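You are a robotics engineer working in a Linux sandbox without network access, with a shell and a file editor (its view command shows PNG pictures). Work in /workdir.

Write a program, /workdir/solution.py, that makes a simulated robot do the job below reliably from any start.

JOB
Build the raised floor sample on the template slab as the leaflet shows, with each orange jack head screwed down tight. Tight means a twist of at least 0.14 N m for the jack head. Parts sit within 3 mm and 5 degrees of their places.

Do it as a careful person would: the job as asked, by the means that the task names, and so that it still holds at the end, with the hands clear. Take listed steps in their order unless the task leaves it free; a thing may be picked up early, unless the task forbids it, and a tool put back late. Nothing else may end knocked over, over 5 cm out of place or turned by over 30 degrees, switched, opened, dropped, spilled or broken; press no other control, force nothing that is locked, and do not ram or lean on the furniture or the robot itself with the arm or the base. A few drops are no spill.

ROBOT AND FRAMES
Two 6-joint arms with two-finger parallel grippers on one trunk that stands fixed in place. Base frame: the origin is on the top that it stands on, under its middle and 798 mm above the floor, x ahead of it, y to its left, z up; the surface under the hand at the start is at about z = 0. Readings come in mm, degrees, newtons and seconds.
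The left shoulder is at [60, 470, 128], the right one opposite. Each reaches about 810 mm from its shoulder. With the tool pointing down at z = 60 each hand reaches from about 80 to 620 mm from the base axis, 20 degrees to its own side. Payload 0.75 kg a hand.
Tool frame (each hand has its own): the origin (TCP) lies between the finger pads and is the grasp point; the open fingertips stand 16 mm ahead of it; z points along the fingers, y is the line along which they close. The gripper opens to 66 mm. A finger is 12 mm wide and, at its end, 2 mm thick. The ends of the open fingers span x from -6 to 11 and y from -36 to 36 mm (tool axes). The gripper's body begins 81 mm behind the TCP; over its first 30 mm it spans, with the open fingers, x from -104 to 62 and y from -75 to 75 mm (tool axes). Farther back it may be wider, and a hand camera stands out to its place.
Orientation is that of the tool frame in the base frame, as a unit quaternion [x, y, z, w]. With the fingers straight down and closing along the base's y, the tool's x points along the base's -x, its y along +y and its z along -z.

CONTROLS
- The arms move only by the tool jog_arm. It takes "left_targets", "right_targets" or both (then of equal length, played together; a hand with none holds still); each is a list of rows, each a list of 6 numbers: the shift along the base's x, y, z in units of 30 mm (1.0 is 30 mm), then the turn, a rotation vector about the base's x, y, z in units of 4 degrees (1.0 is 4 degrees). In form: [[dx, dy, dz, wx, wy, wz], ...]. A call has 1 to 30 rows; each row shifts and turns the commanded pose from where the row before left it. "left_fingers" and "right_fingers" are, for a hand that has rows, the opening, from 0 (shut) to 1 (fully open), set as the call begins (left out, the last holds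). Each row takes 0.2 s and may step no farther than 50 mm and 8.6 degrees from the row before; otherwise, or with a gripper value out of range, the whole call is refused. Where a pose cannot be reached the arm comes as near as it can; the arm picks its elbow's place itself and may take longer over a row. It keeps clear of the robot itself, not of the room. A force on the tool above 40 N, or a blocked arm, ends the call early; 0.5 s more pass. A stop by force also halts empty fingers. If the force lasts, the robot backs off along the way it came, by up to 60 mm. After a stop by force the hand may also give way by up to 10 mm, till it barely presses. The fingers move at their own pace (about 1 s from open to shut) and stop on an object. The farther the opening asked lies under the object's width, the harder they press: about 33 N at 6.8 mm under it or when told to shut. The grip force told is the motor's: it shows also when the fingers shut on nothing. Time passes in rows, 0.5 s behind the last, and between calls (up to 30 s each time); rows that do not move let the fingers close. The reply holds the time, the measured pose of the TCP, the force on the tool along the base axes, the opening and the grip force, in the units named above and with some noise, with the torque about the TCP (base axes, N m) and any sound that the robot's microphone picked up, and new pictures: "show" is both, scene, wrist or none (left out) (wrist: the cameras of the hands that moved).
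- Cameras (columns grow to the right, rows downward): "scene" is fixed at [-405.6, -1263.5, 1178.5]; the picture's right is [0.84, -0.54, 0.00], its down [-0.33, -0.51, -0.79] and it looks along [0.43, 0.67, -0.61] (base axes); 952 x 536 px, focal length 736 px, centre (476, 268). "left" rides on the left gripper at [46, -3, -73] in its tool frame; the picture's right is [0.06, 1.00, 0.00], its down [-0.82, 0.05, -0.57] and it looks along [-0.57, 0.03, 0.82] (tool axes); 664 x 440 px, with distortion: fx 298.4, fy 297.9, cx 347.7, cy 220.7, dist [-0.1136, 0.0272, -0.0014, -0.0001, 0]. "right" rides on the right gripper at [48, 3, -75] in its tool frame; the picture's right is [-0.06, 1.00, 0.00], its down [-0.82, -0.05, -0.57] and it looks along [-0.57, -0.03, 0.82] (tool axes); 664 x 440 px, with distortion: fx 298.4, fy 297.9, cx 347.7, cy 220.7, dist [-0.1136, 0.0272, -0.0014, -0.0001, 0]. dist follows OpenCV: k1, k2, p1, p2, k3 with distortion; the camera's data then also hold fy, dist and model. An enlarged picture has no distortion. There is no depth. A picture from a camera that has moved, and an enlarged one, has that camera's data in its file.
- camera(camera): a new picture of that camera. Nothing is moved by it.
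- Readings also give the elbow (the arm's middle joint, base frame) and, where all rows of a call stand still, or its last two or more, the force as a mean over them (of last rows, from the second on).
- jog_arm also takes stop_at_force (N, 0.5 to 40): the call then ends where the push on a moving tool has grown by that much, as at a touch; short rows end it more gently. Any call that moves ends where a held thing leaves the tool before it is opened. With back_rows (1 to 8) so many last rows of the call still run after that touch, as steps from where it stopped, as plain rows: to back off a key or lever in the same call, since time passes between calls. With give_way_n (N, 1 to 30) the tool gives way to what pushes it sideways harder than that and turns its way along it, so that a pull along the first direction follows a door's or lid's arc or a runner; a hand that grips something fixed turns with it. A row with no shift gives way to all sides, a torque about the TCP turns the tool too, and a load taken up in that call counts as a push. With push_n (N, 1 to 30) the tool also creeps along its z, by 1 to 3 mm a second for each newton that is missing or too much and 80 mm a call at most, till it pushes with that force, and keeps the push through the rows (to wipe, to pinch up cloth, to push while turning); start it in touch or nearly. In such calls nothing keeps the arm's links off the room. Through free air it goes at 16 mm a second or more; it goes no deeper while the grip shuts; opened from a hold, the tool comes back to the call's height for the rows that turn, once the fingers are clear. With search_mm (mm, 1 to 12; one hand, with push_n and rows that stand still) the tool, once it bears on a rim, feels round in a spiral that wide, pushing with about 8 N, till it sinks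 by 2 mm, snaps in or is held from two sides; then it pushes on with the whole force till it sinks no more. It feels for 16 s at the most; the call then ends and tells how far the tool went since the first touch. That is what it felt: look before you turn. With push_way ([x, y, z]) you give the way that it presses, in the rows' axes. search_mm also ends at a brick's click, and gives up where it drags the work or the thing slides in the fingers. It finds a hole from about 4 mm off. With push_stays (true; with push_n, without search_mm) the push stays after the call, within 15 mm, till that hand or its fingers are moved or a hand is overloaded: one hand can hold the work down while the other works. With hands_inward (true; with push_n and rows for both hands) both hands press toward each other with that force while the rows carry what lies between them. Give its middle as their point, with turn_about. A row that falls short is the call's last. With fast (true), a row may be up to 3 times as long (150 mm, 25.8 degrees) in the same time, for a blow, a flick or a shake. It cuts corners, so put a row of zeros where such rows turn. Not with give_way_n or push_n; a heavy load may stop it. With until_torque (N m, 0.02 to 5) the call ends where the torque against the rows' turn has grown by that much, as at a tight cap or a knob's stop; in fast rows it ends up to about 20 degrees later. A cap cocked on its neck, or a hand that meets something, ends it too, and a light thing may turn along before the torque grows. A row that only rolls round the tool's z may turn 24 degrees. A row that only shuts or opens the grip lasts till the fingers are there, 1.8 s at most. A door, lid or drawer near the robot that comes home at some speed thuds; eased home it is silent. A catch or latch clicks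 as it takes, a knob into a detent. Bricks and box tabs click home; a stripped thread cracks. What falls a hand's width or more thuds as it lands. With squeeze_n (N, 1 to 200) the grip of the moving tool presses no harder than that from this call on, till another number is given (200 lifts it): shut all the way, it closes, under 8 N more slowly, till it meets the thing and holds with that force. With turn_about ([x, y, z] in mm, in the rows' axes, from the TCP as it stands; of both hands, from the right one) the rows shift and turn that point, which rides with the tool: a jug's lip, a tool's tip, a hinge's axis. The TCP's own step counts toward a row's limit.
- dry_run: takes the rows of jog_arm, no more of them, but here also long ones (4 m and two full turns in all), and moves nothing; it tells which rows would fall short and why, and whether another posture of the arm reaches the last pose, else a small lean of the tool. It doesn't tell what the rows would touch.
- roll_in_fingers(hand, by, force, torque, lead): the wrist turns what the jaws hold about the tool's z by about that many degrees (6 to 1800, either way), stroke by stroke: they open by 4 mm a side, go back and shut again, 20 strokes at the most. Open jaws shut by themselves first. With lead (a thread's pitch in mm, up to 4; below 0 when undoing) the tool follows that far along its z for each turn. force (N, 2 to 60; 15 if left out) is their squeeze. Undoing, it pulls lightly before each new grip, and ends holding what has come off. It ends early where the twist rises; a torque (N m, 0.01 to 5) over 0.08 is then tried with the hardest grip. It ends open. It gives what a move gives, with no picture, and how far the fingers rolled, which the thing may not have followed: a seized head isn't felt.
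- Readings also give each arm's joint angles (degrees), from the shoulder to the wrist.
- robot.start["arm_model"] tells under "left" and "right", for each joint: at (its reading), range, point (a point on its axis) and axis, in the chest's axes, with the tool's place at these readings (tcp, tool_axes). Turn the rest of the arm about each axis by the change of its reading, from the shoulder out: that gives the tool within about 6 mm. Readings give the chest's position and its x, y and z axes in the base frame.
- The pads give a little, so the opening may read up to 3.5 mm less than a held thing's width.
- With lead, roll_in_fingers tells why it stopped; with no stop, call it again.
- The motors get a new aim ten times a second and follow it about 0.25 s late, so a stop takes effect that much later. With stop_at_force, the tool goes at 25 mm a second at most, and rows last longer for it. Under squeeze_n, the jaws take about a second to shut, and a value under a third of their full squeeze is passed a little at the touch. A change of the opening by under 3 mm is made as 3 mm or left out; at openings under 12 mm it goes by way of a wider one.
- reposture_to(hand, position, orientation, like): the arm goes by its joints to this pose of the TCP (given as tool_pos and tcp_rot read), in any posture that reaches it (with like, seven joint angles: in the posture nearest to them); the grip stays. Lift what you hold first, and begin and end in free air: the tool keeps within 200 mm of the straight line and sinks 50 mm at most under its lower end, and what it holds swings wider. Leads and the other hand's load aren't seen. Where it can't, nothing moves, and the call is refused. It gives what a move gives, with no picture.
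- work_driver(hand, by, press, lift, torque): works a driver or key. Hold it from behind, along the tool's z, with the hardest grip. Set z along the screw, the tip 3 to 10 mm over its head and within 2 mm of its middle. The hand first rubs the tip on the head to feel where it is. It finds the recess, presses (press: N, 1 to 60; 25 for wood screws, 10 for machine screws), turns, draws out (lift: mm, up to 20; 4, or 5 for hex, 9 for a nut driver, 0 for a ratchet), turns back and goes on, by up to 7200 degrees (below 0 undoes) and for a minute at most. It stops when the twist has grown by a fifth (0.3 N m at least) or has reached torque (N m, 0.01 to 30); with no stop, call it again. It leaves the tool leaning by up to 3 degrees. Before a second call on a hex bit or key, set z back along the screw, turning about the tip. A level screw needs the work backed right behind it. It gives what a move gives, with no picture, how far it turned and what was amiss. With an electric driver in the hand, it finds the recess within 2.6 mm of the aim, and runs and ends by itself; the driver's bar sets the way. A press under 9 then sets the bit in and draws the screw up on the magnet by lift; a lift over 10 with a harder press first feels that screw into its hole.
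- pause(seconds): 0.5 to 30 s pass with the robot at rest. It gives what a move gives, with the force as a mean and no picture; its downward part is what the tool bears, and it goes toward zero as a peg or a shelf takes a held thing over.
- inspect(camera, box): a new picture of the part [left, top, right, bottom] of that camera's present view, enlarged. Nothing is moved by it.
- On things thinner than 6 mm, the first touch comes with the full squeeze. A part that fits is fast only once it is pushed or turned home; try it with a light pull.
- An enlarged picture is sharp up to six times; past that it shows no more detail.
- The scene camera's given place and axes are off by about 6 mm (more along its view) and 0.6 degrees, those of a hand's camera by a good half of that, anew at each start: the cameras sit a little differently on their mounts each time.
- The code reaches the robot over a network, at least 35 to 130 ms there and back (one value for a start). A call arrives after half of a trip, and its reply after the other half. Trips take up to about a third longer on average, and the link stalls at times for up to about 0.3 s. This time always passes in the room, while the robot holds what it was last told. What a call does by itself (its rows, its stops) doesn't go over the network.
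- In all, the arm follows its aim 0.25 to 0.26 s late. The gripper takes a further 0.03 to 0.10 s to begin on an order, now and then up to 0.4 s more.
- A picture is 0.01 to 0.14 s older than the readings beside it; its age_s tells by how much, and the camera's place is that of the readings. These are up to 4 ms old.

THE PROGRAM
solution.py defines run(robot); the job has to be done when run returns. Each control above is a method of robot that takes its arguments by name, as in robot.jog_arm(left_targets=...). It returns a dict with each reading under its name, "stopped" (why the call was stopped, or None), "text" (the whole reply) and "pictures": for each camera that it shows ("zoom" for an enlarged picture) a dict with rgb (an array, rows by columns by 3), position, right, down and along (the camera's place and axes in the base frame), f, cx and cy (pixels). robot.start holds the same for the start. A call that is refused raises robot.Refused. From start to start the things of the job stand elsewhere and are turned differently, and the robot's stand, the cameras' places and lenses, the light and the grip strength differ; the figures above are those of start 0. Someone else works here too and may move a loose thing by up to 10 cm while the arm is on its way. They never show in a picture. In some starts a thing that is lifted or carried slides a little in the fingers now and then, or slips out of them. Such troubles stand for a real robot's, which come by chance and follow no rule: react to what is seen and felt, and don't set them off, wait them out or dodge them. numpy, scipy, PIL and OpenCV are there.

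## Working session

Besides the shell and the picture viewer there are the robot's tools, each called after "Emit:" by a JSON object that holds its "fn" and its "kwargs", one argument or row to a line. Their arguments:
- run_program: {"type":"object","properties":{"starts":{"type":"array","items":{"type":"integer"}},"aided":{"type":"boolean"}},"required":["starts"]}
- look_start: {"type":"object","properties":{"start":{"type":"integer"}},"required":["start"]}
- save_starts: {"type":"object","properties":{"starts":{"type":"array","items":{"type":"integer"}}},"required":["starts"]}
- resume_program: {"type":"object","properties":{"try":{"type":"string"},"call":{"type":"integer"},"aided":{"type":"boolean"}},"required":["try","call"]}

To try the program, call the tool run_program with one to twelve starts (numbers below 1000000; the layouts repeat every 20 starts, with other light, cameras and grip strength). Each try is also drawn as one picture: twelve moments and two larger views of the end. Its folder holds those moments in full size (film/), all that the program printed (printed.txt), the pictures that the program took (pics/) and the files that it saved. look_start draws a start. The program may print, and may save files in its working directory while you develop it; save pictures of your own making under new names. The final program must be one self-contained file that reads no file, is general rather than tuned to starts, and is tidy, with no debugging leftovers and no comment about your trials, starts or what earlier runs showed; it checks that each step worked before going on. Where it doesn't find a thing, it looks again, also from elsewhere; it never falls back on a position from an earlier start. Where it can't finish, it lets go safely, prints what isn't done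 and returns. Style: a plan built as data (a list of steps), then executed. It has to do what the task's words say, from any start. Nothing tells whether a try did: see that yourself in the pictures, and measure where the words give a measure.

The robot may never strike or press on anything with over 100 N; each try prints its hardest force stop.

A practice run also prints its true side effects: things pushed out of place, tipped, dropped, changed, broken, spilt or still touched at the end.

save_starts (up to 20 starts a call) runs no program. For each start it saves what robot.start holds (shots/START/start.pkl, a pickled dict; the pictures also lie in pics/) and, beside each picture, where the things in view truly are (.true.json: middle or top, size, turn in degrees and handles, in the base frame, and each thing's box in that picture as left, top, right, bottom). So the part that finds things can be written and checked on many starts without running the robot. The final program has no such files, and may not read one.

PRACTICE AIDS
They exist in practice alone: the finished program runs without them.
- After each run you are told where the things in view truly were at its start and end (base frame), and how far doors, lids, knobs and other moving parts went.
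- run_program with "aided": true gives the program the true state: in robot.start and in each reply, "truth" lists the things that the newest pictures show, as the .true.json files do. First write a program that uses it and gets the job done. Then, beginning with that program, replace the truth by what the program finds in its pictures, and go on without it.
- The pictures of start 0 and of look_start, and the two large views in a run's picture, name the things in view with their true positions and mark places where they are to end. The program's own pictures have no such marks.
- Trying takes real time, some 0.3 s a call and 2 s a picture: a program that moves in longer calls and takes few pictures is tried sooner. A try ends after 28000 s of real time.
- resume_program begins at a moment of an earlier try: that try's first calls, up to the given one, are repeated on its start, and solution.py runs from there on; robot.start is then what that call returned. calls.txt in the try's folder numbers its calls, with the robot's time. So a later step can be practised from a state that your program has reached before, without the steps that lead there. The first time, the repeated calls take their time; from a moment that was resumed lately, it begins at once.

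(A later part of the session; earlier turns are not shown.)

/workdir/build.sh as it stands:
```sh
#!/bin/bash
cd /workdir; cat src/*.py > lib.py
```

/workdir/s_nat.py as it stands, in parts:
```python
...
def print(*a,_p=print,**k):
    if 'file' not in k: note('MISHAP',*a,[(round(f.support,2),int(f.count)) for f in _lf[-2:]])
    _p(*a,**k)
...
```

Emit:
{"fn": "run_program", "kwargs": {
  "starts": [140,141,143,144,146,148,151,152,153,154,157,158]
}}

```text
start 140: the program ran to its end; ended at 1315 s after 840 calls; force stops 0; side effects: none; picture: runs/023_start140/film.png
truly, at the start (base frame, mm): jack foot middle [501.0, 271.0, 29.0], turned -16.0 degrees; jack foot middle [371.0, -293.0, 29.0], turned 107.0 degrees; jack foot middle [328.0, 334.0, 29.0], turned 144.0 degrees; jack foot middle [309.0, -379.0, 29.0], turned 102.0 degrees; pine batten middle [350.0, -225.0, 31.0], turned 0.0 degrees; drilled floorboard middle [530.0, -140.0, 17.0], turned 0.0 degrees; pine batten middle [306.0, 175.0, 31.0], turned 168.0 degrees; drilled floorboard middle [530.0, 80.0, 17.0], turned 0.0 degrees; jack head middle [425.0, 424.0, 26.0], turned 64.0 degrees; jack head middle [459.0, -486.0, 25.0], turned 178.0 degrees; jack head middle [310.0, 476.0, 26.0], turned 69.0 degrees; jack head middle [493.0, -314.0, 35.0], turned 106.0 degrees; template slab middle [345.0, -30.0, 22.0], turned -90.0 degrees; teal work board middle [495.0, -30.0, 5.0], turned -90.0 degrees; leaflet middle [684.0, -30.0, 142.0], turned -90.0 degrees
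truly, at the end (base frame, mm): jack foot middle [285.0, 66.0, 49.0], turned -90.0 degrees; jack foot middle [284.0, -124.0, 49.0], turned 180.0 degrees; jack foot middle [405.0, 66.0, 49.0], turned 0.0 degrees; jack foot middle [404.0, -124.0, 49.0], turned 180.0 degrees; pine batten middle [404.0, -28.0, 106.0], turned 89.0 degrees; drilled floorboard middle [344.0, -57.0, 121.0], turned -90.0 degrees; pine batten middle [284.0, -28.0, 106.0], turned -90.0 degrees; drilled floorboard middle [344.0, 1.0, 121.0], turned 90.0 degrees; jack head middle [405.0, 66.0, 75.0], turned -57.0 degrees; jack head middle [285.0, 66.0, 75.0], turned 128.0 degrees; jack head middle [284.0, -124.0, 75.0], turned 175.0 degrees
forced drop
forced drop
the fingers met something
forced drop

start 141: the program ran to its end; ended at 1347 s after 829 calls; force stops 0; side effects: none; picture: runs/023_start141/film.png
truly, at the start (base frame, mm): jack foot middle [501.0, 315.0, 29.0], turned -93.0 degrees; jack foot middle [545.0, -363.0, 29.0], turned -123.0 degrees; jack foot middle [285.0, 255.0, 29.0], turned -90.0 degrees; jack foot middle [285.0, -315.0, 29.0], turned -90.0 degrees; pine batten middle [350.0, -225.0, 31.0], turned 0.0 degrees; drilled floorboard middle [530.0, -140.0, 17.0], turned 0.0 degrees; pine batten middle [350.0, 165.0, 31.0], turned 0.0 degrees; drilled floorboard middle [530.0, 80.0, 17.0], turned 0.0 degrees; jack head middle [305.0, 460.0, 26.0], turned -20.0 degrees; jack head middle [411.0, -306.0, 35.0], turned -23.0 degrees; jack head middle [382.0, 226.0, 35.0], turned 81.0 degrees; jack head middle [280.0, -440.0, 35.0], turned 126.0 degrees; template slab middle [345.0, -30.0, 22.0], turned -90.0 degrees; teal work board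 middle [495.0, -30.0, 5.0], turned -90.0 degrees; leaflet middle [684.0, -30.0, 142.0], turned -90.0 degrees
truly, at the end (base frame, mm): jack foot middle [284.0, 67.0, 49.0], turned -180.0 degrees; jack foot middle [404.0, -123.0, 49.0], turned 0.0 degrees; jack foot middle [404.0, 67.0, 49.0], turned -90.0 degrees; jack foot middle [284.0, -123.0, 49.0], turned 0.0 degrees; pine batten middle [404.0, -28.0, 106.0], turned 90.0 degrees; drilled floorboard middle [343.0, -56.0, 121.0], turned -90.0 degrees; pine batten middle [284.0, -28.0, 106.0], turned -90.0 degrees; drilled floorboard middle [343.0, 2.0, 121.0], turned 90.0 degrees; jack head middle [284.0, 67.0, 75.0], turned 41.0 degrees; jack head middle [404.0, 67.0, 75.0], turned 23.0 degrees; jack head middle [284.0, -123.0, 75.0], turned -112.0 degrees
the right camera didn't see the slab well enough
the right camera didn't see the slab well enough
forced drop
forced drop

start 143: the program ran to its end; ended at 1269 s after 816 calls; force stops 0; side effects: none; picture: runs/023_start143/film.png
truly, at the start (base frame, mm): jack foot middle [504.0, 260.0, 29.0], turned 16.0 degrees; jack foot middle [459.0, -313.0, 29.0], turned 7.0 degrees; jack foot middle [470.0, 348.0, 29.0], turned 163.0 degrees; jack foot middle [329.0, -336.0, 29.0], turned -14.0 degrees; pine batten middle [303.0, -224.0, 31.0], turned 171.0 degrees; drilled floorboard middle [530.0, -140.0, 17.0], turned 0.0 degrees; pine batten middle [350.0, 165.0, 31.0], turned 0.0 degrees; drilled floorboard middle [530.0, 80.0, 17.0], turned 0.0 degrees; jack head middle [368.0, 279.0, 35.0], turned 111.0 degrees; jack head middle [290.0, -493.0, 25.0], turned -162.0 degrees; jack head middle [346.0, 362.0, 35.0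], turned -9.0 degrees; jack head middle [495.0, -406.0, 35.0], turned -147.0 degrees; template slab middle [345.0, -30.0, 22.0], turned -90.0 degrees; teal work board middle [495.0, -30.0, 5.0], turned -90.0 degrees; leaflet middle [684.0, -30.0, 142.0], turned -90.0 degrees
truly, at the end (base frame, mm): jack foot middle [405.0, 66.0, 49.0], turned -90.0 degrees; jack foot middle [284.0, -124.0, 49.0], turned 90.0 degrees; jack foot middle [284.0, 66.0, 49.0], turned 0.0 degrees; jack foot middle [404.0, -124.0, 49.0], turned 90.0 degrees; pine batten middle [404.0, -29.0, 106.0], turned 90.0 degrees; drilled floorboard middle [344.0, -58.0, 121.0], turned -90.0 degrees; pine batten middle [284.0, -29.0, 106.0], turned -90.0 degrees; drilled floorboard middle [344.0, 1.0, 121.0], turned 90.0 degrees; jack head middle [405.0, 66.0, 75.0], turned 76.0 degrees; jack head middle [284.0, -124.0, 75.0], turned 4.0 degrees; jack head middle [284.0, 66.0, 75.0], turned 19.0 degrees; jack head middle [404.0, -124.0, 75.0], turned 4.0 degrees
forced drop
the fingers missed the batten

start 144: the program ran to its end; ended at 1317 s after 833 calls; force stops 0; side effects: none; picture: runs/023_start144/film.png
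truly, at the start (base frame, mm): jack foot middle [478.0, 251.0, 29.0], turned -89.0 degrees; jack foot middle [368.0, -293.0, 29.0], turned -95.0 degrees; jack foot middle [285.0, 255.0, 29.0], turned -90.0 degrees; jack foot middle [269.0, -317.0, 29.0], turned 134.0 degrees; pine batten middle [350.0, -225.0, 31.0], turned 0.0 degrees; drilled floorboard middle [530.0, -140.0, 17.0], turned 0.0 degrees; pine batten middle [350.0, 165.0, 31.0], turned 0.0 degrees; drilled floorboard middle [530.0, 80.0, 17.0], turned 0.0 degrees; jack head middle [507.0, 348.0, 35.0], turned 38.0 degrees; jack head middle [513.0, -370.0, 35.0], turned 81.0 degrees; jack head middle [400.0, 262.0, 35.0], turned -162.0 degrees; jack head middle [320.0, -411.0, 35.0], turned 25.0 degrees; template slab middle [345.0, -30.0, 22.0], turned -90.0 degrees; teal work board middle [495.0, -30.0, 5.0], turned -90.0 degrees; leaflet middle [684.0, -30.0, 142.0], turned -90.0 degrees
truly, at the end (base frame, mm): jack foot middle [404.0, 65.0, 49.0], turned 180.0 degrees; jack foot middle [284.0, -124.0, 49.0], turned -90.0 degrees; jack foot middle [284.0, 66.0, 49.0], turned -90.0 degrees; jack foot middle [404.0, -125.0, 49.0], turned 180.0 degrees; pine batten middle [404.0, -30.0, 106.0], turned 90.0 degrees; drilled floorboard middle [343.0, -58.0, 121.0], turned -91.0 degrees; pine batten middle [284.0, -29.0, 106.0], turned -90.0 degrees; drilled floorboard middle [345.0, -1.0, 121.0], turned 90.0 degrees; jack head middle [284.0, 66.0, 75.0], turned 53.0 degrees; jack head middle [404.0, 65.0, 75.0], turned 139.0 degrees; jack head middle [284.0, -124.0, 75.0], turned 115.0 degrees
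forced drop
forced drop
forced drop

start 146: the program ran to its end; ended at 1384 s after 908 calls; force stops 0; side effects: none; picture: runs/023_start146/film.png
truly, at the start (base frame, mm): jack foot middle [307.0, 284.0, 29.0], turned 12.0 degrees; jack foot middle [405.0, -343.0, 29.0], turned -117.0 degrees; jack foot middle [317.0, 390.0, 29.0], turned 89.0 degrees; jack foot middle [515.0, -361.0, 29.0], turned 35.0 degrees; pine batten middle [286.0, -204.0, 31.0], turned -179.0 degrees; drilled floorboard middle [530.0, -140.0, 17.0], turned 0.0 degrees; pine batten middle [350.0, 165.0, 31.0], turned 0.0 degrees; drilled floorboard middle [530.0, 80.0, 17.0], turned 0.0 degrees; jack head middle [494.0, 359.0, 35.0], turned -5.0 degrees; jack head middle [272.0, -305.0, 35.0], turned -160.0 degrees; jack head middle [527.0, 234.0, 35.0], turned 66.0 degrees; jack head middle [306.0, -423.0, 35.0], turned 76.0 degrees; template slab middle [345.0, -30.0, 22.0], turned -90.0 degrees; teal work board middle [495.0, -30.0, 5.0], turned -90.0 degrees; leaflet middle [684.0, -30.0, 142.0], turned -90.0 degrees
truly, at the end (base frame, mm): jack foot middle [284.0, 66.0, 49.0], turned -90.0 degrees; jack foot middle [284.0, -124.0, 49.0], turned -90.0 degrees; jack foot middle [404.0, 66.0, 49.0], turned 90.0 degrees; jack foot middle [404.0, -124.0, 49.0], turned -180.0 degrees; pine batten middle [404.0, -28.0, 106.0], turned -90.0 degrees; drilled floorboard middle [344.0, -57.0, 121.0], turned -90.0 degrees; pine batten middle [284.0, -28.0, 106.0], turned -90.0 degrees; drilled floorboard middle [343.0, 1.0, 121.0], turned 90.0 degrees; jack head middle [404.0, 66.0, 75.0], turned -95.0 degrees; jack head middle [404.0, -124.0, 75.0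], turned -100.0 degrees; jack head middle [284.0, 66.0, 75.0], turned 36.0 degrees; jack head middle [284.0, -124.0, 75.0], turned 17.0 degrees
forced drop
forced drop

start 148: the program ran to its end; ended at 1305 s after 783 calls; force stops 0; side effects: none; picture: runs/023_start148/film.png
truly, at the start (base frame, mm): jack foot middle [315.0, 468.0, 20.0], turned -148.0 degrees; jack foot middle [499.0, -390.0, 29.0], turned -15.0 degrees; jack foot middle [281.0, 266.0, 29.0], turned 31.0 degrees; jack foot middle [307.0, -333.0, 29.0], turned -72.0 degrees; pine batten middle [350.0, -225.0, 31.0], turned 0.0 degrees; drilled floorboard middle [530.0, -140.0, 17.0], turned 0.0 degrees; pine batten middle [307.0, 177.0, 31.0], turned 179.0 degrees; drilled floorboard middle [530.0, 80.0, 17.0], turned 0.0 degrees; jack head middle [486.0, 393.0, 35.0], turned -67.0 degrees; jack head middle [397.0, -290.0, 35.0], turned -18.0 degrees; jack head middle [519.0, 243.0, 35.0], turned -17.0 degrees; jack head middle [322.0, -457.0, 35.0], turned 160.0 degrees; template slab middle [345.0, -30.0, 22.0], turned -90.0 degrees; teal work board middle [495.0, -30.0, 5.0], turned -90.0 degrees; leaflet middle [684.0, -30.0, 142.0], turned -90.0 degrees
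truly, at the end (base frame, mm): jack foot middle [283.0, 65.0, 49.0], turned 90.0 degrees; jack foot middle [284.0, -125.0, 49.0], turned -1.0 degrees; jack foot middle [404.0, 65.0, 49.0], turned -1.0 degrees; jack foot middle [404.0, -125.0, 49.0], turned -1.0 degrees; pine batten middle [404.0, -29.0, 106.0], turned 90.0 degrees; drilled floorboard middle [344.0, -58.0, 121.0], turned -90.0 degrees; pine batten middle [284.0, -30.0, 106.0], turned 90.0 degrees; drilled floorboard middle [344.0, -1.0, 121.0], turned 90.0 degrees; jack head middle [404.0, 65.0, 75.0], turned 172.0 degrees; jack head middle [284.0, -125.0, 75.0], turned 11.0 degrees; jack head middle [283.0, 65.0, 75.0], turned -48.0 degrees; jack head middle [404.0, -125.0, 75.0], turned 130.0 degrees
forced drop
forced drop
the right arm stopped: stopped in row 4 (right hand): the held thing left the tool; the commanded pose is now the measured one

start 151: the program ran to its end; ended at 1315 s after 794 calls; force stops 0; side effects: none; picture: runs/023_start151/film.png
truly, at the start (base frame, mm): jack foot middle [370.0, 439.0, 25.0], turned 57.0 degrees; jack foot middle [480.0, -332.0, 29.0], turned 12.0 degrees; jack foot middle [529.0, 281.0, 29.0], turned 112.0 degrees; jack foot middle [306.0, -307.0, 29.0], turned 154.0 degrees; pine batten middle [350.0, -225.0, 31.0], turned 0.0 degrees; drilled floorboard middle [530.0, -140.0, 17.0], turned 0.0 degrees; pine batten middle [350.0, 165.0, 31.0], turned 0.0 degrees; drilled floorboard middle [530.0, 80.0, 17.0], turned 0.0 degrees; jack head middle [492.0, 396.0, 35.0], turned 20.0 degrees; jack head middle [450.0, -447.0, 35.0], turned 65.0 degrees; jack head middle [293.0, 298.0, 35.0], turned 81.0 degrees;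 jack head middle [330.0, -451.0, 35.0], turned 60.0 degrees; template slab middle [345.0, -30.0, 22.0], turned -90.0 degrees; teal work board middle [495.0, -30.0, 5.0], turned -90.0 degrees; leaflet middle [684.0, -30.0, 142.0], turned -90.0 degrees
truly, at the end (base frame, mm): jack foot middle [284.0, 66.0, 49.0], turned 89.0 degrees; jack foot middle [404.0, -124.0, 49.0], turned 89.0 degrees; jack foot middle [404.0, 66.0, 49.0], turned 0.0 degrees; jack foot middle [285.0, -124.0, 49.0], turned 180.0 degrees; pine batten middle [405.0, -29.0, 106.0], turned 90.0 degrees; drilled floorboard middle [345.0, -58.0, 121.0], turned -90.0 degrees; pine batten middle [285.0, -28.0, 106.0], turned -90.0 degrees; drilled floorboard middle [345.0, 1.0, 121.0], turned 90.0 degrees; jack head middle [284.0, 66.0, 75.0], turned -42.0 degrees; jack head middle [404.0, -124.0, 75.0], turned -175.0 degrees; jack head middle [404.0, 66.0, 75.0], turned -11.0 degrees; jack head middle [285.0, -124.0, 75.0], turned 149.0 degrees
forced drop
no hand can take the batten
forced drop

start 152: the program ran to its end; ended at 1444 s after 910 calls; force stops 0; side effects: none; picture: runs/023_start152/film.png
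truly, at the start (base frame, mm): jack foot middle [490.0, 193.0, 29.0], turned 179.0 degrees; jack foot middle [418.0, -406.0, 29.0], turned 31.0 degrees; jack foot middle [530.0, 276.0, 29.0], turned -1.0 degrees; jack foot middle [266.0, -403.0, 29.0], turned -149.0 degrees; pine batten middle [350.0, -275.0, 31.0], turned 0.0 degrees; drilled floorboard middle [530.0, -190.0, 17.0], turned 0.0 degrees; pine batten middle [350.0, 115.0, 31.0], turned 0.0 degrees; drilled floorboard middle [530.0, 30.0, 17.0], turned 0.0 degrees; jack head middle [444.0, 300.0, 35.0], turned -15.0 degrees; jack head middle [523.0, -439.0, 35.0], turned -92.0 degrees; jack head middle [323.0, 323.0, 35.0], turned 64.0 degrees; jack head middle [279.0, -509.0, 35.0], turned 76.0 degrees; template slab middle [345.0, -80.0, 22.0], turned -90.0 degrees; teal work board middle [495.0, -80.0, 5.0], turned -90.0 degrees; leaflet middle [684.0, -80.0, 142.0], turned -90.0 degrees
truly, at the end (base frame, mm): jack foot middle [284.0, 16.0, 49.0], turned 90.0 degrees; jack foot middle [284.0, -174.0, 49.0], turned 90.0 degrees; jack foot middle [404.0, 16.0, 49.0], turned -90.0 degrees; jack foot middle [404.0, -174.0, 49.0], turned 90.0 degrees; pine batten middle [403.0, -79.0, 106.0], turned 90.0 degrees; drilled floorboard middle [344.0, -108.0, 121.0], turned -90.0 degrees; pine batten middle [284.0, -79.0, 106.0], turned -90.0 degrees; drilled floorboard middle [343.0, -50.0, 121.0], turned 90.0 degrees; jack head middle [404.0, 16.0, 75.0], turned -48.0 degrees; jack head middle [404.0, -174.0, 75.0], turned 58.0 degrees; jack head middle [284.0, 16.0, 75.0], turned 127.0 degrees; jack head middle [284.0, -174.0, 75.0], turned -164.0 degrees
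forced drop
forced drop
the right arm stopped: stopped in row 10 (right hand): the held thing left the tool; the commanded pose is now the measured one

start 153: the program ran to its end; ended at 1210 s after 793 calls; force stops 0; side effects: none; picture: runs/023_start153/film.png
truly, at the start (base frame, mm): jack foot middle [436.0, 359.0, 20.0], turned -169.0 degrees; jack foot middle [415.0, -415.0, 29.0], turned -90.0 degrees; jack foot middle [323.0, 226.0, 29.0], turned -99.0 degrees; jack foot middle [284.0, -466.0, 29.0], turned -126.0 degrees; pine batten middle [350.0, -325.0, 31.0], turned 0.0 degrees; drilled floorboard middle [530.0, -240.0, 17.0], turned 0.0 degrees; pine batten middle [350.0, 65.0, 31.0], turned 0.0 degrees; drilled floorboard middle [530.0, -20.0, 17.0], turned 0.0 degrees; jack head middle [527.0, 223.0, 35.0], turned -156.0 degrees; jack head middle [490.0, -471.0, 35.0], turned 95.0 degrees; jack head middle [293.0, 322.0, 26.0], turned -138.0 degrees; jack head middle [339.0, -558.0, 35.0], turned -137.0 degrees; template slab middle [345.0, -130.0, 22.0], turned -90.0 degrees; teal work board middle [495.0, -130.0, 5.0], turned -90.0 degrees; leaflet middle [684.0, -130.0, 142.0], turned -90.0 degrees
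truly, at the end (base frame, mm): jack foot middle [284.0, -35.0, 49.0], turned 180.0 degrees; jack foot middle [404.0, -225.0, 49.0], turned 0.0 degrees; jack foot middle [404.0, -35.0, 49.0], turned -90.0 degrees; jack foot middle [283.0, -225.0, 49.0], turned 0.0 degrees; pine batten middle [284.0, -129.0, 106.0], turned 90.0 degrees; drilled floorboard middle [344.0, -158.0, 121.0], turned -90.0 degrees; pine batten middle [404.0, -129.0, 106.0], turned 90.0 degrees; drilled floorboard middle [344.0, -100.0, 121.0], turned -90.0 degrees; jack head middle [404.0, -35.0, 75.0], turned 175.0 degrees; jack head middle [404.0, -225.0, 75.0], turned -115.0 degrees; jack head middle [284.0, -35.0, 75.0], turned -49.0 degrees; jack head middle [283.0, -225.0, 75.0], turned 162.0 degrees; template slab middle [344.0, -130.0, 22.0], turned -90.0 degrees
forced drop
the fingers met something

start 154: the program ran to its end; ended at 1367 s after 862 calls; force stops 0; side effects: none; picture: runs/023_start154/film.png
truly, at the start (base frame, mm): jack foot middle [530.0, 310.0, 29.0], turned 104.0 degrees; jack foot middle [550.0, -320.0, 29.0], turned -138.0 degrees; jack foot middle [285.0, 255.0, 29.0], turned -90.0 degrees; jack foot middle [316.0, -368.0, 29.0], turned 150.0 degrees; pine batten middle [350.0, -225.0, 31.0], turned 0.0 degrees; drilled floorboard middle [530.0, -140.0, 17.0], turned 0.0 degrees; pine batten middle [350.0, 165.0, 31.0], turned 0.0 degrees; drilled floorboard middle [530.0, 80.0, 17.0], turned 0.0 degrees; jack head middle [406.0, 395.0, 35.0], turned -78.0 degrees; jack head middle [423.0, -446.0, 35.0], turned -4.0 degrees; jack head middle [370.0, 250.0, 35.0], turned 117.0 degrees; jack head middle [325.0, -499.0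, 25.0], turned -104.0 degrees; template slab middle [345.0, -30.0, 22.0], turned -90.0 degrees; teal work board middle [495.0, -30.0, 5.0], turned -90.0 degrees; leaflet middle [684.0, -30.0, 142.0], turned -90.0 degrees
truly, at the end (base frame, mm): jack foot middle [404.0, 66.0, 49.0], turned 0.0 degrees; jack foot middle [284.0, -124.0, 49.0], turned 0.0 degrees; jack foot middle [285.0, 66.0, 49.0], turned -90.0 degrees; jack foot middle [404.0, -124.0, 49.0], turned -90.0 degrees; pine batten middle [284.0, -28.0, 106.0], turned 90.0 degrees; drilled floorboard middle [344.0, -57.0, 121.0], turned -90.0 degrees; pine batten middle [404.0, -28.0, 106.0], turned 90.0 degrees; drilled floorboard middle [345.0, 1.0, 121.0], turned 90.0 degrees; jack head middle [404.0, 66.0, 75.0], turned -169.0 degrees; jack head middle [285.0, 66.0, 75.0], turned 146.0 degrees; jack head middle [284.0, -124.0, 75.0], turned 50.0 degrees
forced drop
no hand can take the batten
forced drop

start 157: the program ran to its end; ended at 1301 s after 822 calls; force stops 0; side effects: none; picture: runs/023_start157/film.png
truly, at the start (base frame, mm): jack foot middle [299.0, 354.0, 20.0], turned -43.0 degrees; jack foot middle [494.0, -523.0, 29.0], turned 107.0 degrees; jack foot middle [531.0, 356.0, 20.0], turned 101.0 degrees; jack foot middle [428.0, -423.0, 29.0], turned -157.0 degrees; pine batten middle [350.0, -325.0, 31.0], turned 0.0 degrees; drilled floorboard middle [531.0, -268.0, 17.0], turned 169.0 degrees; pine batten middle [350.0, 65.0, 31.0], turned 0.0 degrees; drilled floorboard middle [530.0, -20.0, 17.0], turned 0.0 degrees; jack head middle [507.0, 260.0, 35.0], turned -44.0 degrees; jack head middle [288.0, -398.0, 35.0], turned -39.0 degrees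; jack head middle [336.0, 175.0, 35.0], turned -108.0 degrees; jack head middle [333.0, -532.0, 35.0], turned 36.0 degrees; template slab middle [345.0, -130.0, 22.0], turned -90.0 degrees; teal work board middle [495.0, -130.0, 5.0], turned -90.0 degrees; leaflet middle [684.0, -130.0, 142.0], turned -90.0 degrees
truly, at the end (base frame, mm): jack foot middle [405.0, -35.0, 49.0], turned 180.0 degrees; jack foot middle [404.0, -225.0, 49.0], turned 180.0 degrees; jack foot middle [284.0, -34.0, 49.0], turned 0.0 degrees; jack foot middle [284.0, -224.0, 49.0], turned -90.0 degrees; pine batten middle [404.0, -129.0, 106.0], turned 90.0 degrees; drilled floorboard middle [345.0, -158.0, 121.0], turned -90.0 degrees; pine batten middle [285.0, -129.0, 106.0], turned 90.0 degrees; drilled floorboard middle [344.0, -99.0, 121.0], turned -90.0 degrees; jack head middle [284.0, -34.0, 75.0], turned -74.0 degrees; jack head middle [404.0, -225.0, 75.0], turned 52.0 degrees; jack head middle [405.0, -35.0, 75.0], turned -44.0 degrees; jack head middle [284.0, -224.0, 75.0], turned -23.0 degrees; template slab middle [344.0, -130.0, 22.0], turned -90.0 degrees
forced drop
forced drop
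forced drop

start 158: the program ran to its end; ended at 1346 s after 843 calls; force stops 0; side effects: none; picture: runs/023_start158/film.png
truly, at the start (base frame, mm): jack foot middle [463.0, 261.0, 29.0], turned -114.0 degrees; jack foot middle [499.0, -315.0, 29.0], turned 124.0 degrees; jack foot middle [363.0, 254.0, 29.0], turned -125.0 degrees; jack foot middle [500.0, -413.0, 29.0], turned -1.0 degrees; pine batten middle [350.0, -225.0, 31.0], turned 0.0 degrees; drilled floorboard middle [530.0, -140.0, 17.0], turned 0.0 degrees; pine batten middle [350.0, 165.0, 31.0], turned 0.0 degrees; drilled floorboard middle [530.0, 80.0, 17.0], turned 0.0 degrees; jack head middle [375.0, 427.0, 25.0], turned 16.0 degrees; jack head middle [297.0, -343.0, 35.0], turned 131.0 degrees; jack head middle [449.0, 387.0, 35.0], turned -6.0 degrees; jack head middle [297.0, -440.0, 35.0], turned -171.0 degrees; template slab middle [345.0, -30.0, 22.0], turned -90.0 degrees; teal work board middle [495.0, -30.0, 5.0], turned -90.0 degrees; leaflet middle [684.0, -30.0, 142.0], turned -90.0 degrees
truly, at the end (base frame, mm): jack foot middle [283.0, 66.0, 49.0], turned -180.0 degrees; jack foot middle [404.0, -124.0, 49.0], turned 180.0 degrees; jack foot middle [403.0, 66.0, 49.0], turned 180.0 degrees; jack foot middle [284.0, -124.0, 49.0], turned 90.0 degrees; pine batten middle [403.0, -29.0, 106.0], turned 90.0 degrees; drilled floorboard middle [343.0, -57.0, 121.0], turned -90.0 degrees; pine batten middle [283.0, -28.0, 106.0], turned -90.0 degrees; drilled floorboard middle [342.0, 0.0, 121.0], turned -90.0 degrees; jack head middle [283.0, 66.0, 75.0], turned -130.0 degrees; jack head middle [404.0, -124.0, 75.0], turned -140.0 degrees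; jack head middle [403.0, 66.0, 75.0], turned -97.0 degrees; jack head middle [284.0, -124.0, 75.0], turned -52.0 degrees
forced drop
no hand can take the batten
no hand can take the batten
forced drop
```

```bash
cd /workdir; ls runs/023_start141; ls runs | wc -l; for r in runs/0*; do n=$r/notes.txt; [ -f $n ] && python3 - $n <<'EOF'
import sys,re,numpy as np
v=[np.array(m.split(),float) for m in re.findall(r'locate .* slab \[(.*?)\]',open(sys.argv[1]).read())]
if len(v)>3:
    d=v[-1]-v[0]
    if abs(d[:2]).max()>4: print(sys.argv[1],d.round(1))
EOF
done; grep -E "locate|STEP" runs/023_start141/notes.txt | sed 's/  */ /g' | awk '/STEP/{s=$0;next}{if(s)print s, $0; s=""}' | sed 's/locate.*slab/ slab/' | cut -c1-150
```

```text
calls.txt
film
film.png
log.pkl
notes.txt
pics
printed.txt
snaps.pkl
solution.py
89
runs/014_start58/notes.txt [4.3 0.  0.  0.  0.2]
[88 t148 w407] STEP 1 set jack foot at (60, 95) [116 t225 w561]  slab [341.5 -19.5 35. 0. 1.4] corr [-0.1 -0.1 0.1 0.1 -0.2 -0. ]
[134 t240 w590] STEP 2 set jack foot at (-60, 95) [144 t255 w616]  slab [341.6 -19.4 35. 0. 1.4] corr [ 0.1 0. -0. -0. 0.2 -0. ]
[163 t271 w647] STEP 3 set jack foot at (60, -95) [174 t289 w679]  slab [341.8 -20.2 35. 0. 1.4] corr [-0. 0.1 -0.1 -0.1 -0. 0. ]
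[192 t304 w706] STEP 4 set jack foot at (-60, -95) [202 t319 w731]  slab [341.4 -20.2 35. 0. 1.4] corr [ 0. 0. -0.6 -0.1 0.1 -0. ]
[220 t334 w756] STEP 5 set jack head at (60, -95) [230 t349 w778]  slab [341.6 -20.4 35. 0. 1.4] corr [-0.1 0.2 -0.3 -0.2 -0.1 0. ]
[250 t366 w806] STEP 6 screw jack head at (60, -95) [252 t368 w810]  slab [341.6 -20.3 35. 0. 1.4] corr [ 0.1 -0. -1.2 0. 0.1 0. ]
[323 t506 w1002] STEP 7 set jack head at (-60, -95) [333 t523 w1031]  slab [341.2 -20.4 35. 0. 1.5] corr [ 0.1 0.2 -0.5 -0.1 0.1 -0. ]
[352 t539 w1057] STEP 8 screw jack head at (-60, -95) [354 t540 w1060]  slab [340.9 -20.3 35. 0. 1.4] corr [-0.1 0.1 -0.3 -0.1 -0.1 0. ]
[421 t676 w1272] STEP 9 set jack head at (60, 95) [432 t692 w1297]  slab [341. -19.7 35. 0. 1.1] corr [-0.1 0.4 0.5 -0.3 -0.1 0. ]
[449 t706 w1323] STEP 10 screw jack head at (60, 95) [451 t709 w1328]  slab [341. -19.2 35. 0. 1.3] corr [-0. 0.3 -0.4 -0.3 -0. 0. ]
[519 t843 w1529] STEP 11 set jack head at (-60, 95) [529 t858 w1549]  slab [340.4 -19. 35. 0. 1.5] corr [-0. 0.3 0.5 -0.2 -0. 0. ]
[547 t874 w1571] STEP 12 screw jack head at (-60, 95) [549 t875 w1573]  slab [340.6 -18.6 35. 0. 1.7] corr [ 0.2 0.3 0.6 -0.3 0.2 -0. ]
[620 t1014 w1772] STEP 13 set batten at (60, 0) [632 t1032 w1800]  slab [340.3 -19.3 35. 0. 1.6] corr [-0.5 -0.6 0.6 0.3 -0.2 -0. ]
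[658 t1056 w1843] STEP 14 set batten at (-60, 0) [722 t1175 w2097]  slab [340.3 -19. 35. 0. 0.8] corr [-1.3 0.8 0.2 -0.4 -0.7 0. ]
[744 t1195 w2125] STEP 15 set floorboard at (0, 28.5) [776 t1285 w2393]  slab [340.6 -18.5 35. 0. 1.2] corr [-0.3 0.3 -0.3 -0.1 -0.2 0. ]
[794 t1301 w2419] STEP 16 set floorboard at (0, -28.5) [806 t1320 w2438]  slab [340.1 -18.8 35. 0. 1.3] corr [-0.3 -0.2 -0.5 0.1 -0.1 -0. ]
[824 t1336 w2463] STEP 17 check floorboard at (0, 28.5) [827 t1342 w2470]  slab [340.2 -18. 35. 0. 1.2] corr [-0.5 -0. 0.1 0. -0.4 -0. ]
```

View /workdir/runs/023_start141/film.png

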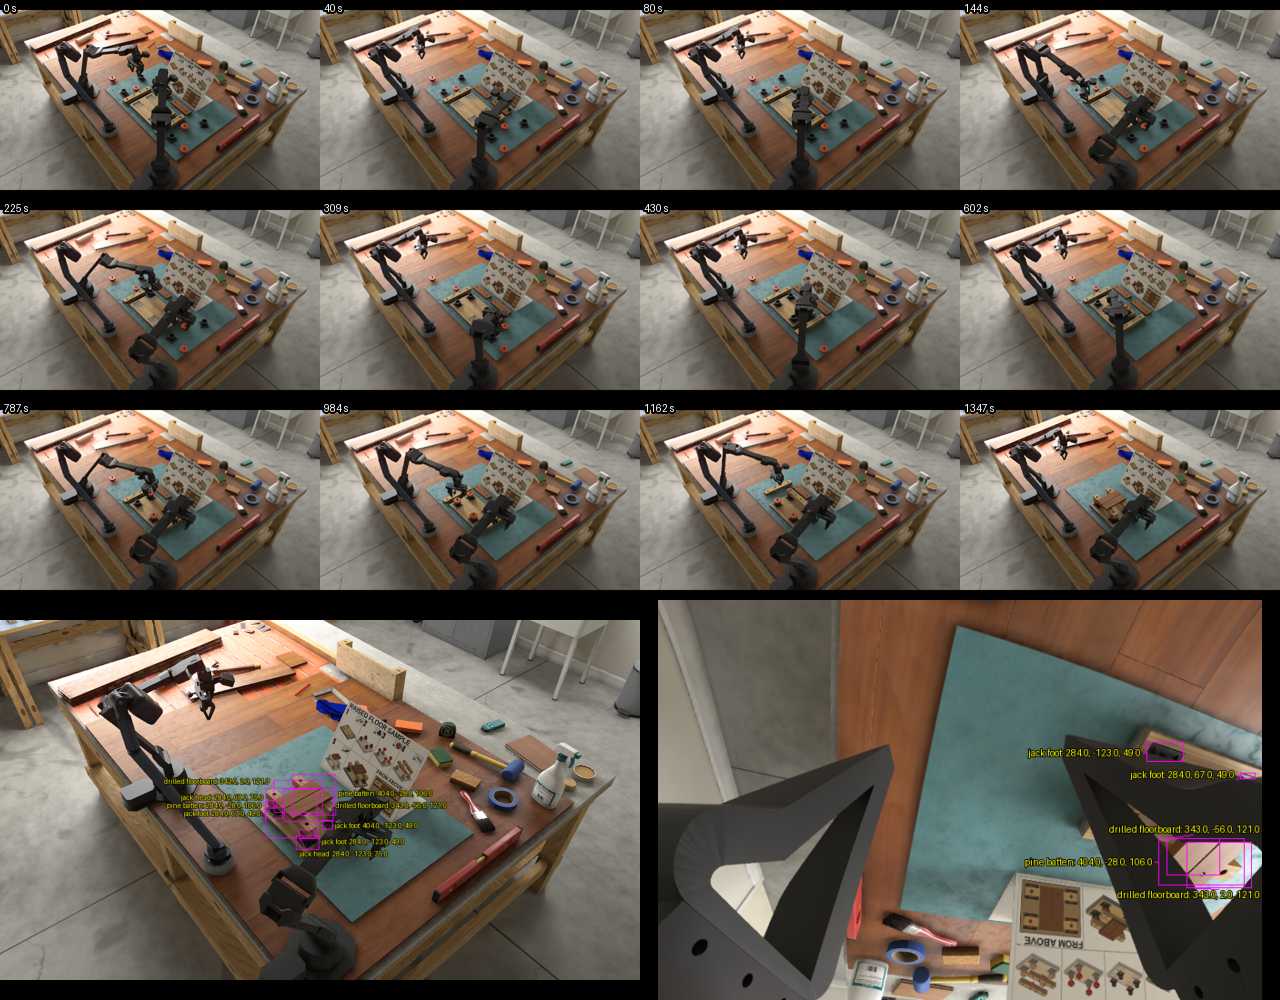

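```bash
cd /workdir && ./build.sh; wc -l lib.py src/*.py; awk 'length>120' lib.py | wc -l; head -40 runs/023_start141/notes.txt
```

```text
  1818 lib.py
    96 src/a_geom.py
   103 src/b_solid.py
   113 src/c_parts.py
   183 src/d_fit.py
   163 src/d_search.py
   316 src/e_arm.py
   173 src/f_site.py
   199 src/g_plan.py
   472 src/h_job.py
  3636 total
0
[0 t0 w0] STEP 0 gauge slab
[22 t35 w94]   fingers [(0.66, -1.1, 1.0, 3.7), (0.41, -1.1, 1.0, 3.7), (0.73, -1.1, 1.0, 3.8), (0.48, -1.1, 1.0, 3.8), (0.54, -1.1, 1.1, 3.8), (0.43, -3.2, 2.5, 9.0)]
[22 t35 w101] MISHAP the right camera didn't see the slab well enough [(0.28, 39), (0.24, 43)]
[44 t70 w187]   fingers [(0.45, -4.9, 3.8, 13.2), (0.39, -2.6, 2.2, 7.3), (0.7, -1.2, 1.0, 3.8), (0.61, -1.1, 1.0, 3.7), (0.8, -1.1, 1.1, 3.7), (0.68, -1.1, 1.0, 3.7)]
[44 t70 w190] MISHAP the right camera didn't see the slab well enough [(0.23, 43), (0.27, 57)]
[66 t106 w280]   fingers [(0.51, -1.1, 1.0, 3.7), (0.79, -1.1, 1.1, 3.7), (0.66, -1.1, 1.0, 3.7), (0.48, -1.1, 1.1, 3.7), (0.51, -1.1, 1.0, 3.7), (0.69, -1.1, 1.0, 3.7)]
[88 t148 w400]   fingers [(0.76, -5.5, -0.3, 2.5), (0.82, -5.5, -0.3, 2.4), (0.66, -5.5, -0.3, 2.5), (0.5, -5.5, -0.3, 2.5), (0.53, -5.5, -0.3, 2.5), (0.64, -5.4, -0.2, 2.5)]
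[88 t148 w407]   slab [0.59, 0.39, 0.37, 0.38, 0.5, 0.32, 0.36] [0.76, 0.73, 0.81, 0.79, 0.78, 0.64, 0.7]
[88 t148 w407] cal right [-0.  -0.3  0.1  4.1 -2.   1.5  0.5 -0.1  1.1  0.1  0.3  0.  -1.4  1.4 -3.3 -0.1  0.1  0.1] n 7 slab [341.4 -19.9  35.    0.    1.4]
[88 t148 w407] cal left [  0.   -0.   -0.    2.    0.4  -0.2 -13.4   1.7  -0.2   0.2   0.    0.7   0.3  -2.8  -4.9  -0.    0.    0. ] n 7 slab [341.4 -19.9  35.    0.    1.4]
[88 t148 w407] STEP 1 set jack foot at (60, 95)
[90 t155 w417]    search jack foot 0.77(0.77) [489. 329.  27.] t0
[90 t155 w420]    search jack head 
[90 t155 w428]    search batten 0.59(0.64) [518.  65.  50.] t128 | 0.52(0.58) [521. -24.  48.] t128
[90 t155 w431]    search floorboard 0.72(0.62) [523.  94.  16.] t0 | 0.60(0.57) [ 528. -125.   16.] t0
[92 t162 w440]    search jack foot 0.80(0.80) [274. 263.  27.] t0 | 0.76(0.76) [490. 328.  27.] t0
[92 t162 w441]    search jack head 0.82(0.74) [372. 237.  36.] t1 | 0.73(0.62) [289. 468.  31.] t0
[92 t162 w450]    search batten 0.70(0.83) [341. 175.  31.] t0
[92 t162 w453]    search floorboard 
[94 t170 w463]    search jack foot 0.73(0.67) [490. 326.  27.] t0 | 0.70(0.62) [274. 261.  29.] t0 | 0.70(0.61) [273. 260.  27.] t0
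[94 t170 w463]    search jack head 0.83(0.75) [372. 235.  34.] t0 | 0.81(0.76) [290. 471.  32.] t0 | 0.45(0.51) [519. 175.  37.] t90
[94 t170 w466]    search batten 0.65(0.81) [342. 175.  28.] t137
[94 t170 w467]    search floorboard 
[96 t176 w474]    search jack foot 0.75(0.71) [490. 328.  27.] t0 | 0.62(0.64) [274. 263.  28.] t0
[96 t176 w475]    search jack head 0.82(0.73) [372. 237.  35.] t0 | 0.51(0.52) [519.  53.  37.] t1
[96 t176 w477]    search batten 0.73(0.76) [342. 177.  33.] t0 | 0.56(0.65) [522.  68.  38.] t130
[96 t176 w478]    search floorboard 0.64(0.51) [525.  94.  15.] t0
[99 t185 w490]    search jack foot 0.78(0.79) [ 549. -350.   28.] t0
[99 t185 w490]    search jack head 0.79(0.82) [ 414. -295.   40.] t0
[99 t185 w492]    search batten 0.51(0.55) [524. -89.  36.] t132
[99 t185 w493]    search floorboard 0.71(0.77) [ 529. -126.   15.] t0
[101 t190 w500]    search jack foot 0.77(0.79) [ 287. -307.   29.] t0 | 0.73(0.72) [ 550. -349.   28.] t1
[101 t190 w500]    search jack head 0.80(0.80) [ 285. -432.   38.] t1 | 0.77(0.71) [ 415. -294.   35.] t1
[101 t190 w502]    search batten 0.69(0.84) [ 350. -215.   30.] t0
[101 t190 w503]    search floorboard 
[103 t197 w513]    search jack foot 0.73(0.73) [ 287. -304.   27.] t0
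[103 t197 w514]    search jack head 0.68(0.73) [ 286. -431.   36.] t1
[103 t197 w516]    search batten 0.64(0.72) [ 351. -214.   30.] t0
[103 t197 w517]    search floorboard 
[105 t204 w525]    search jack foot 0.72(0.75) [ 287. -306.   28.] t0 | 0.66(0.77) [ 549. -348.   29.] t0
```

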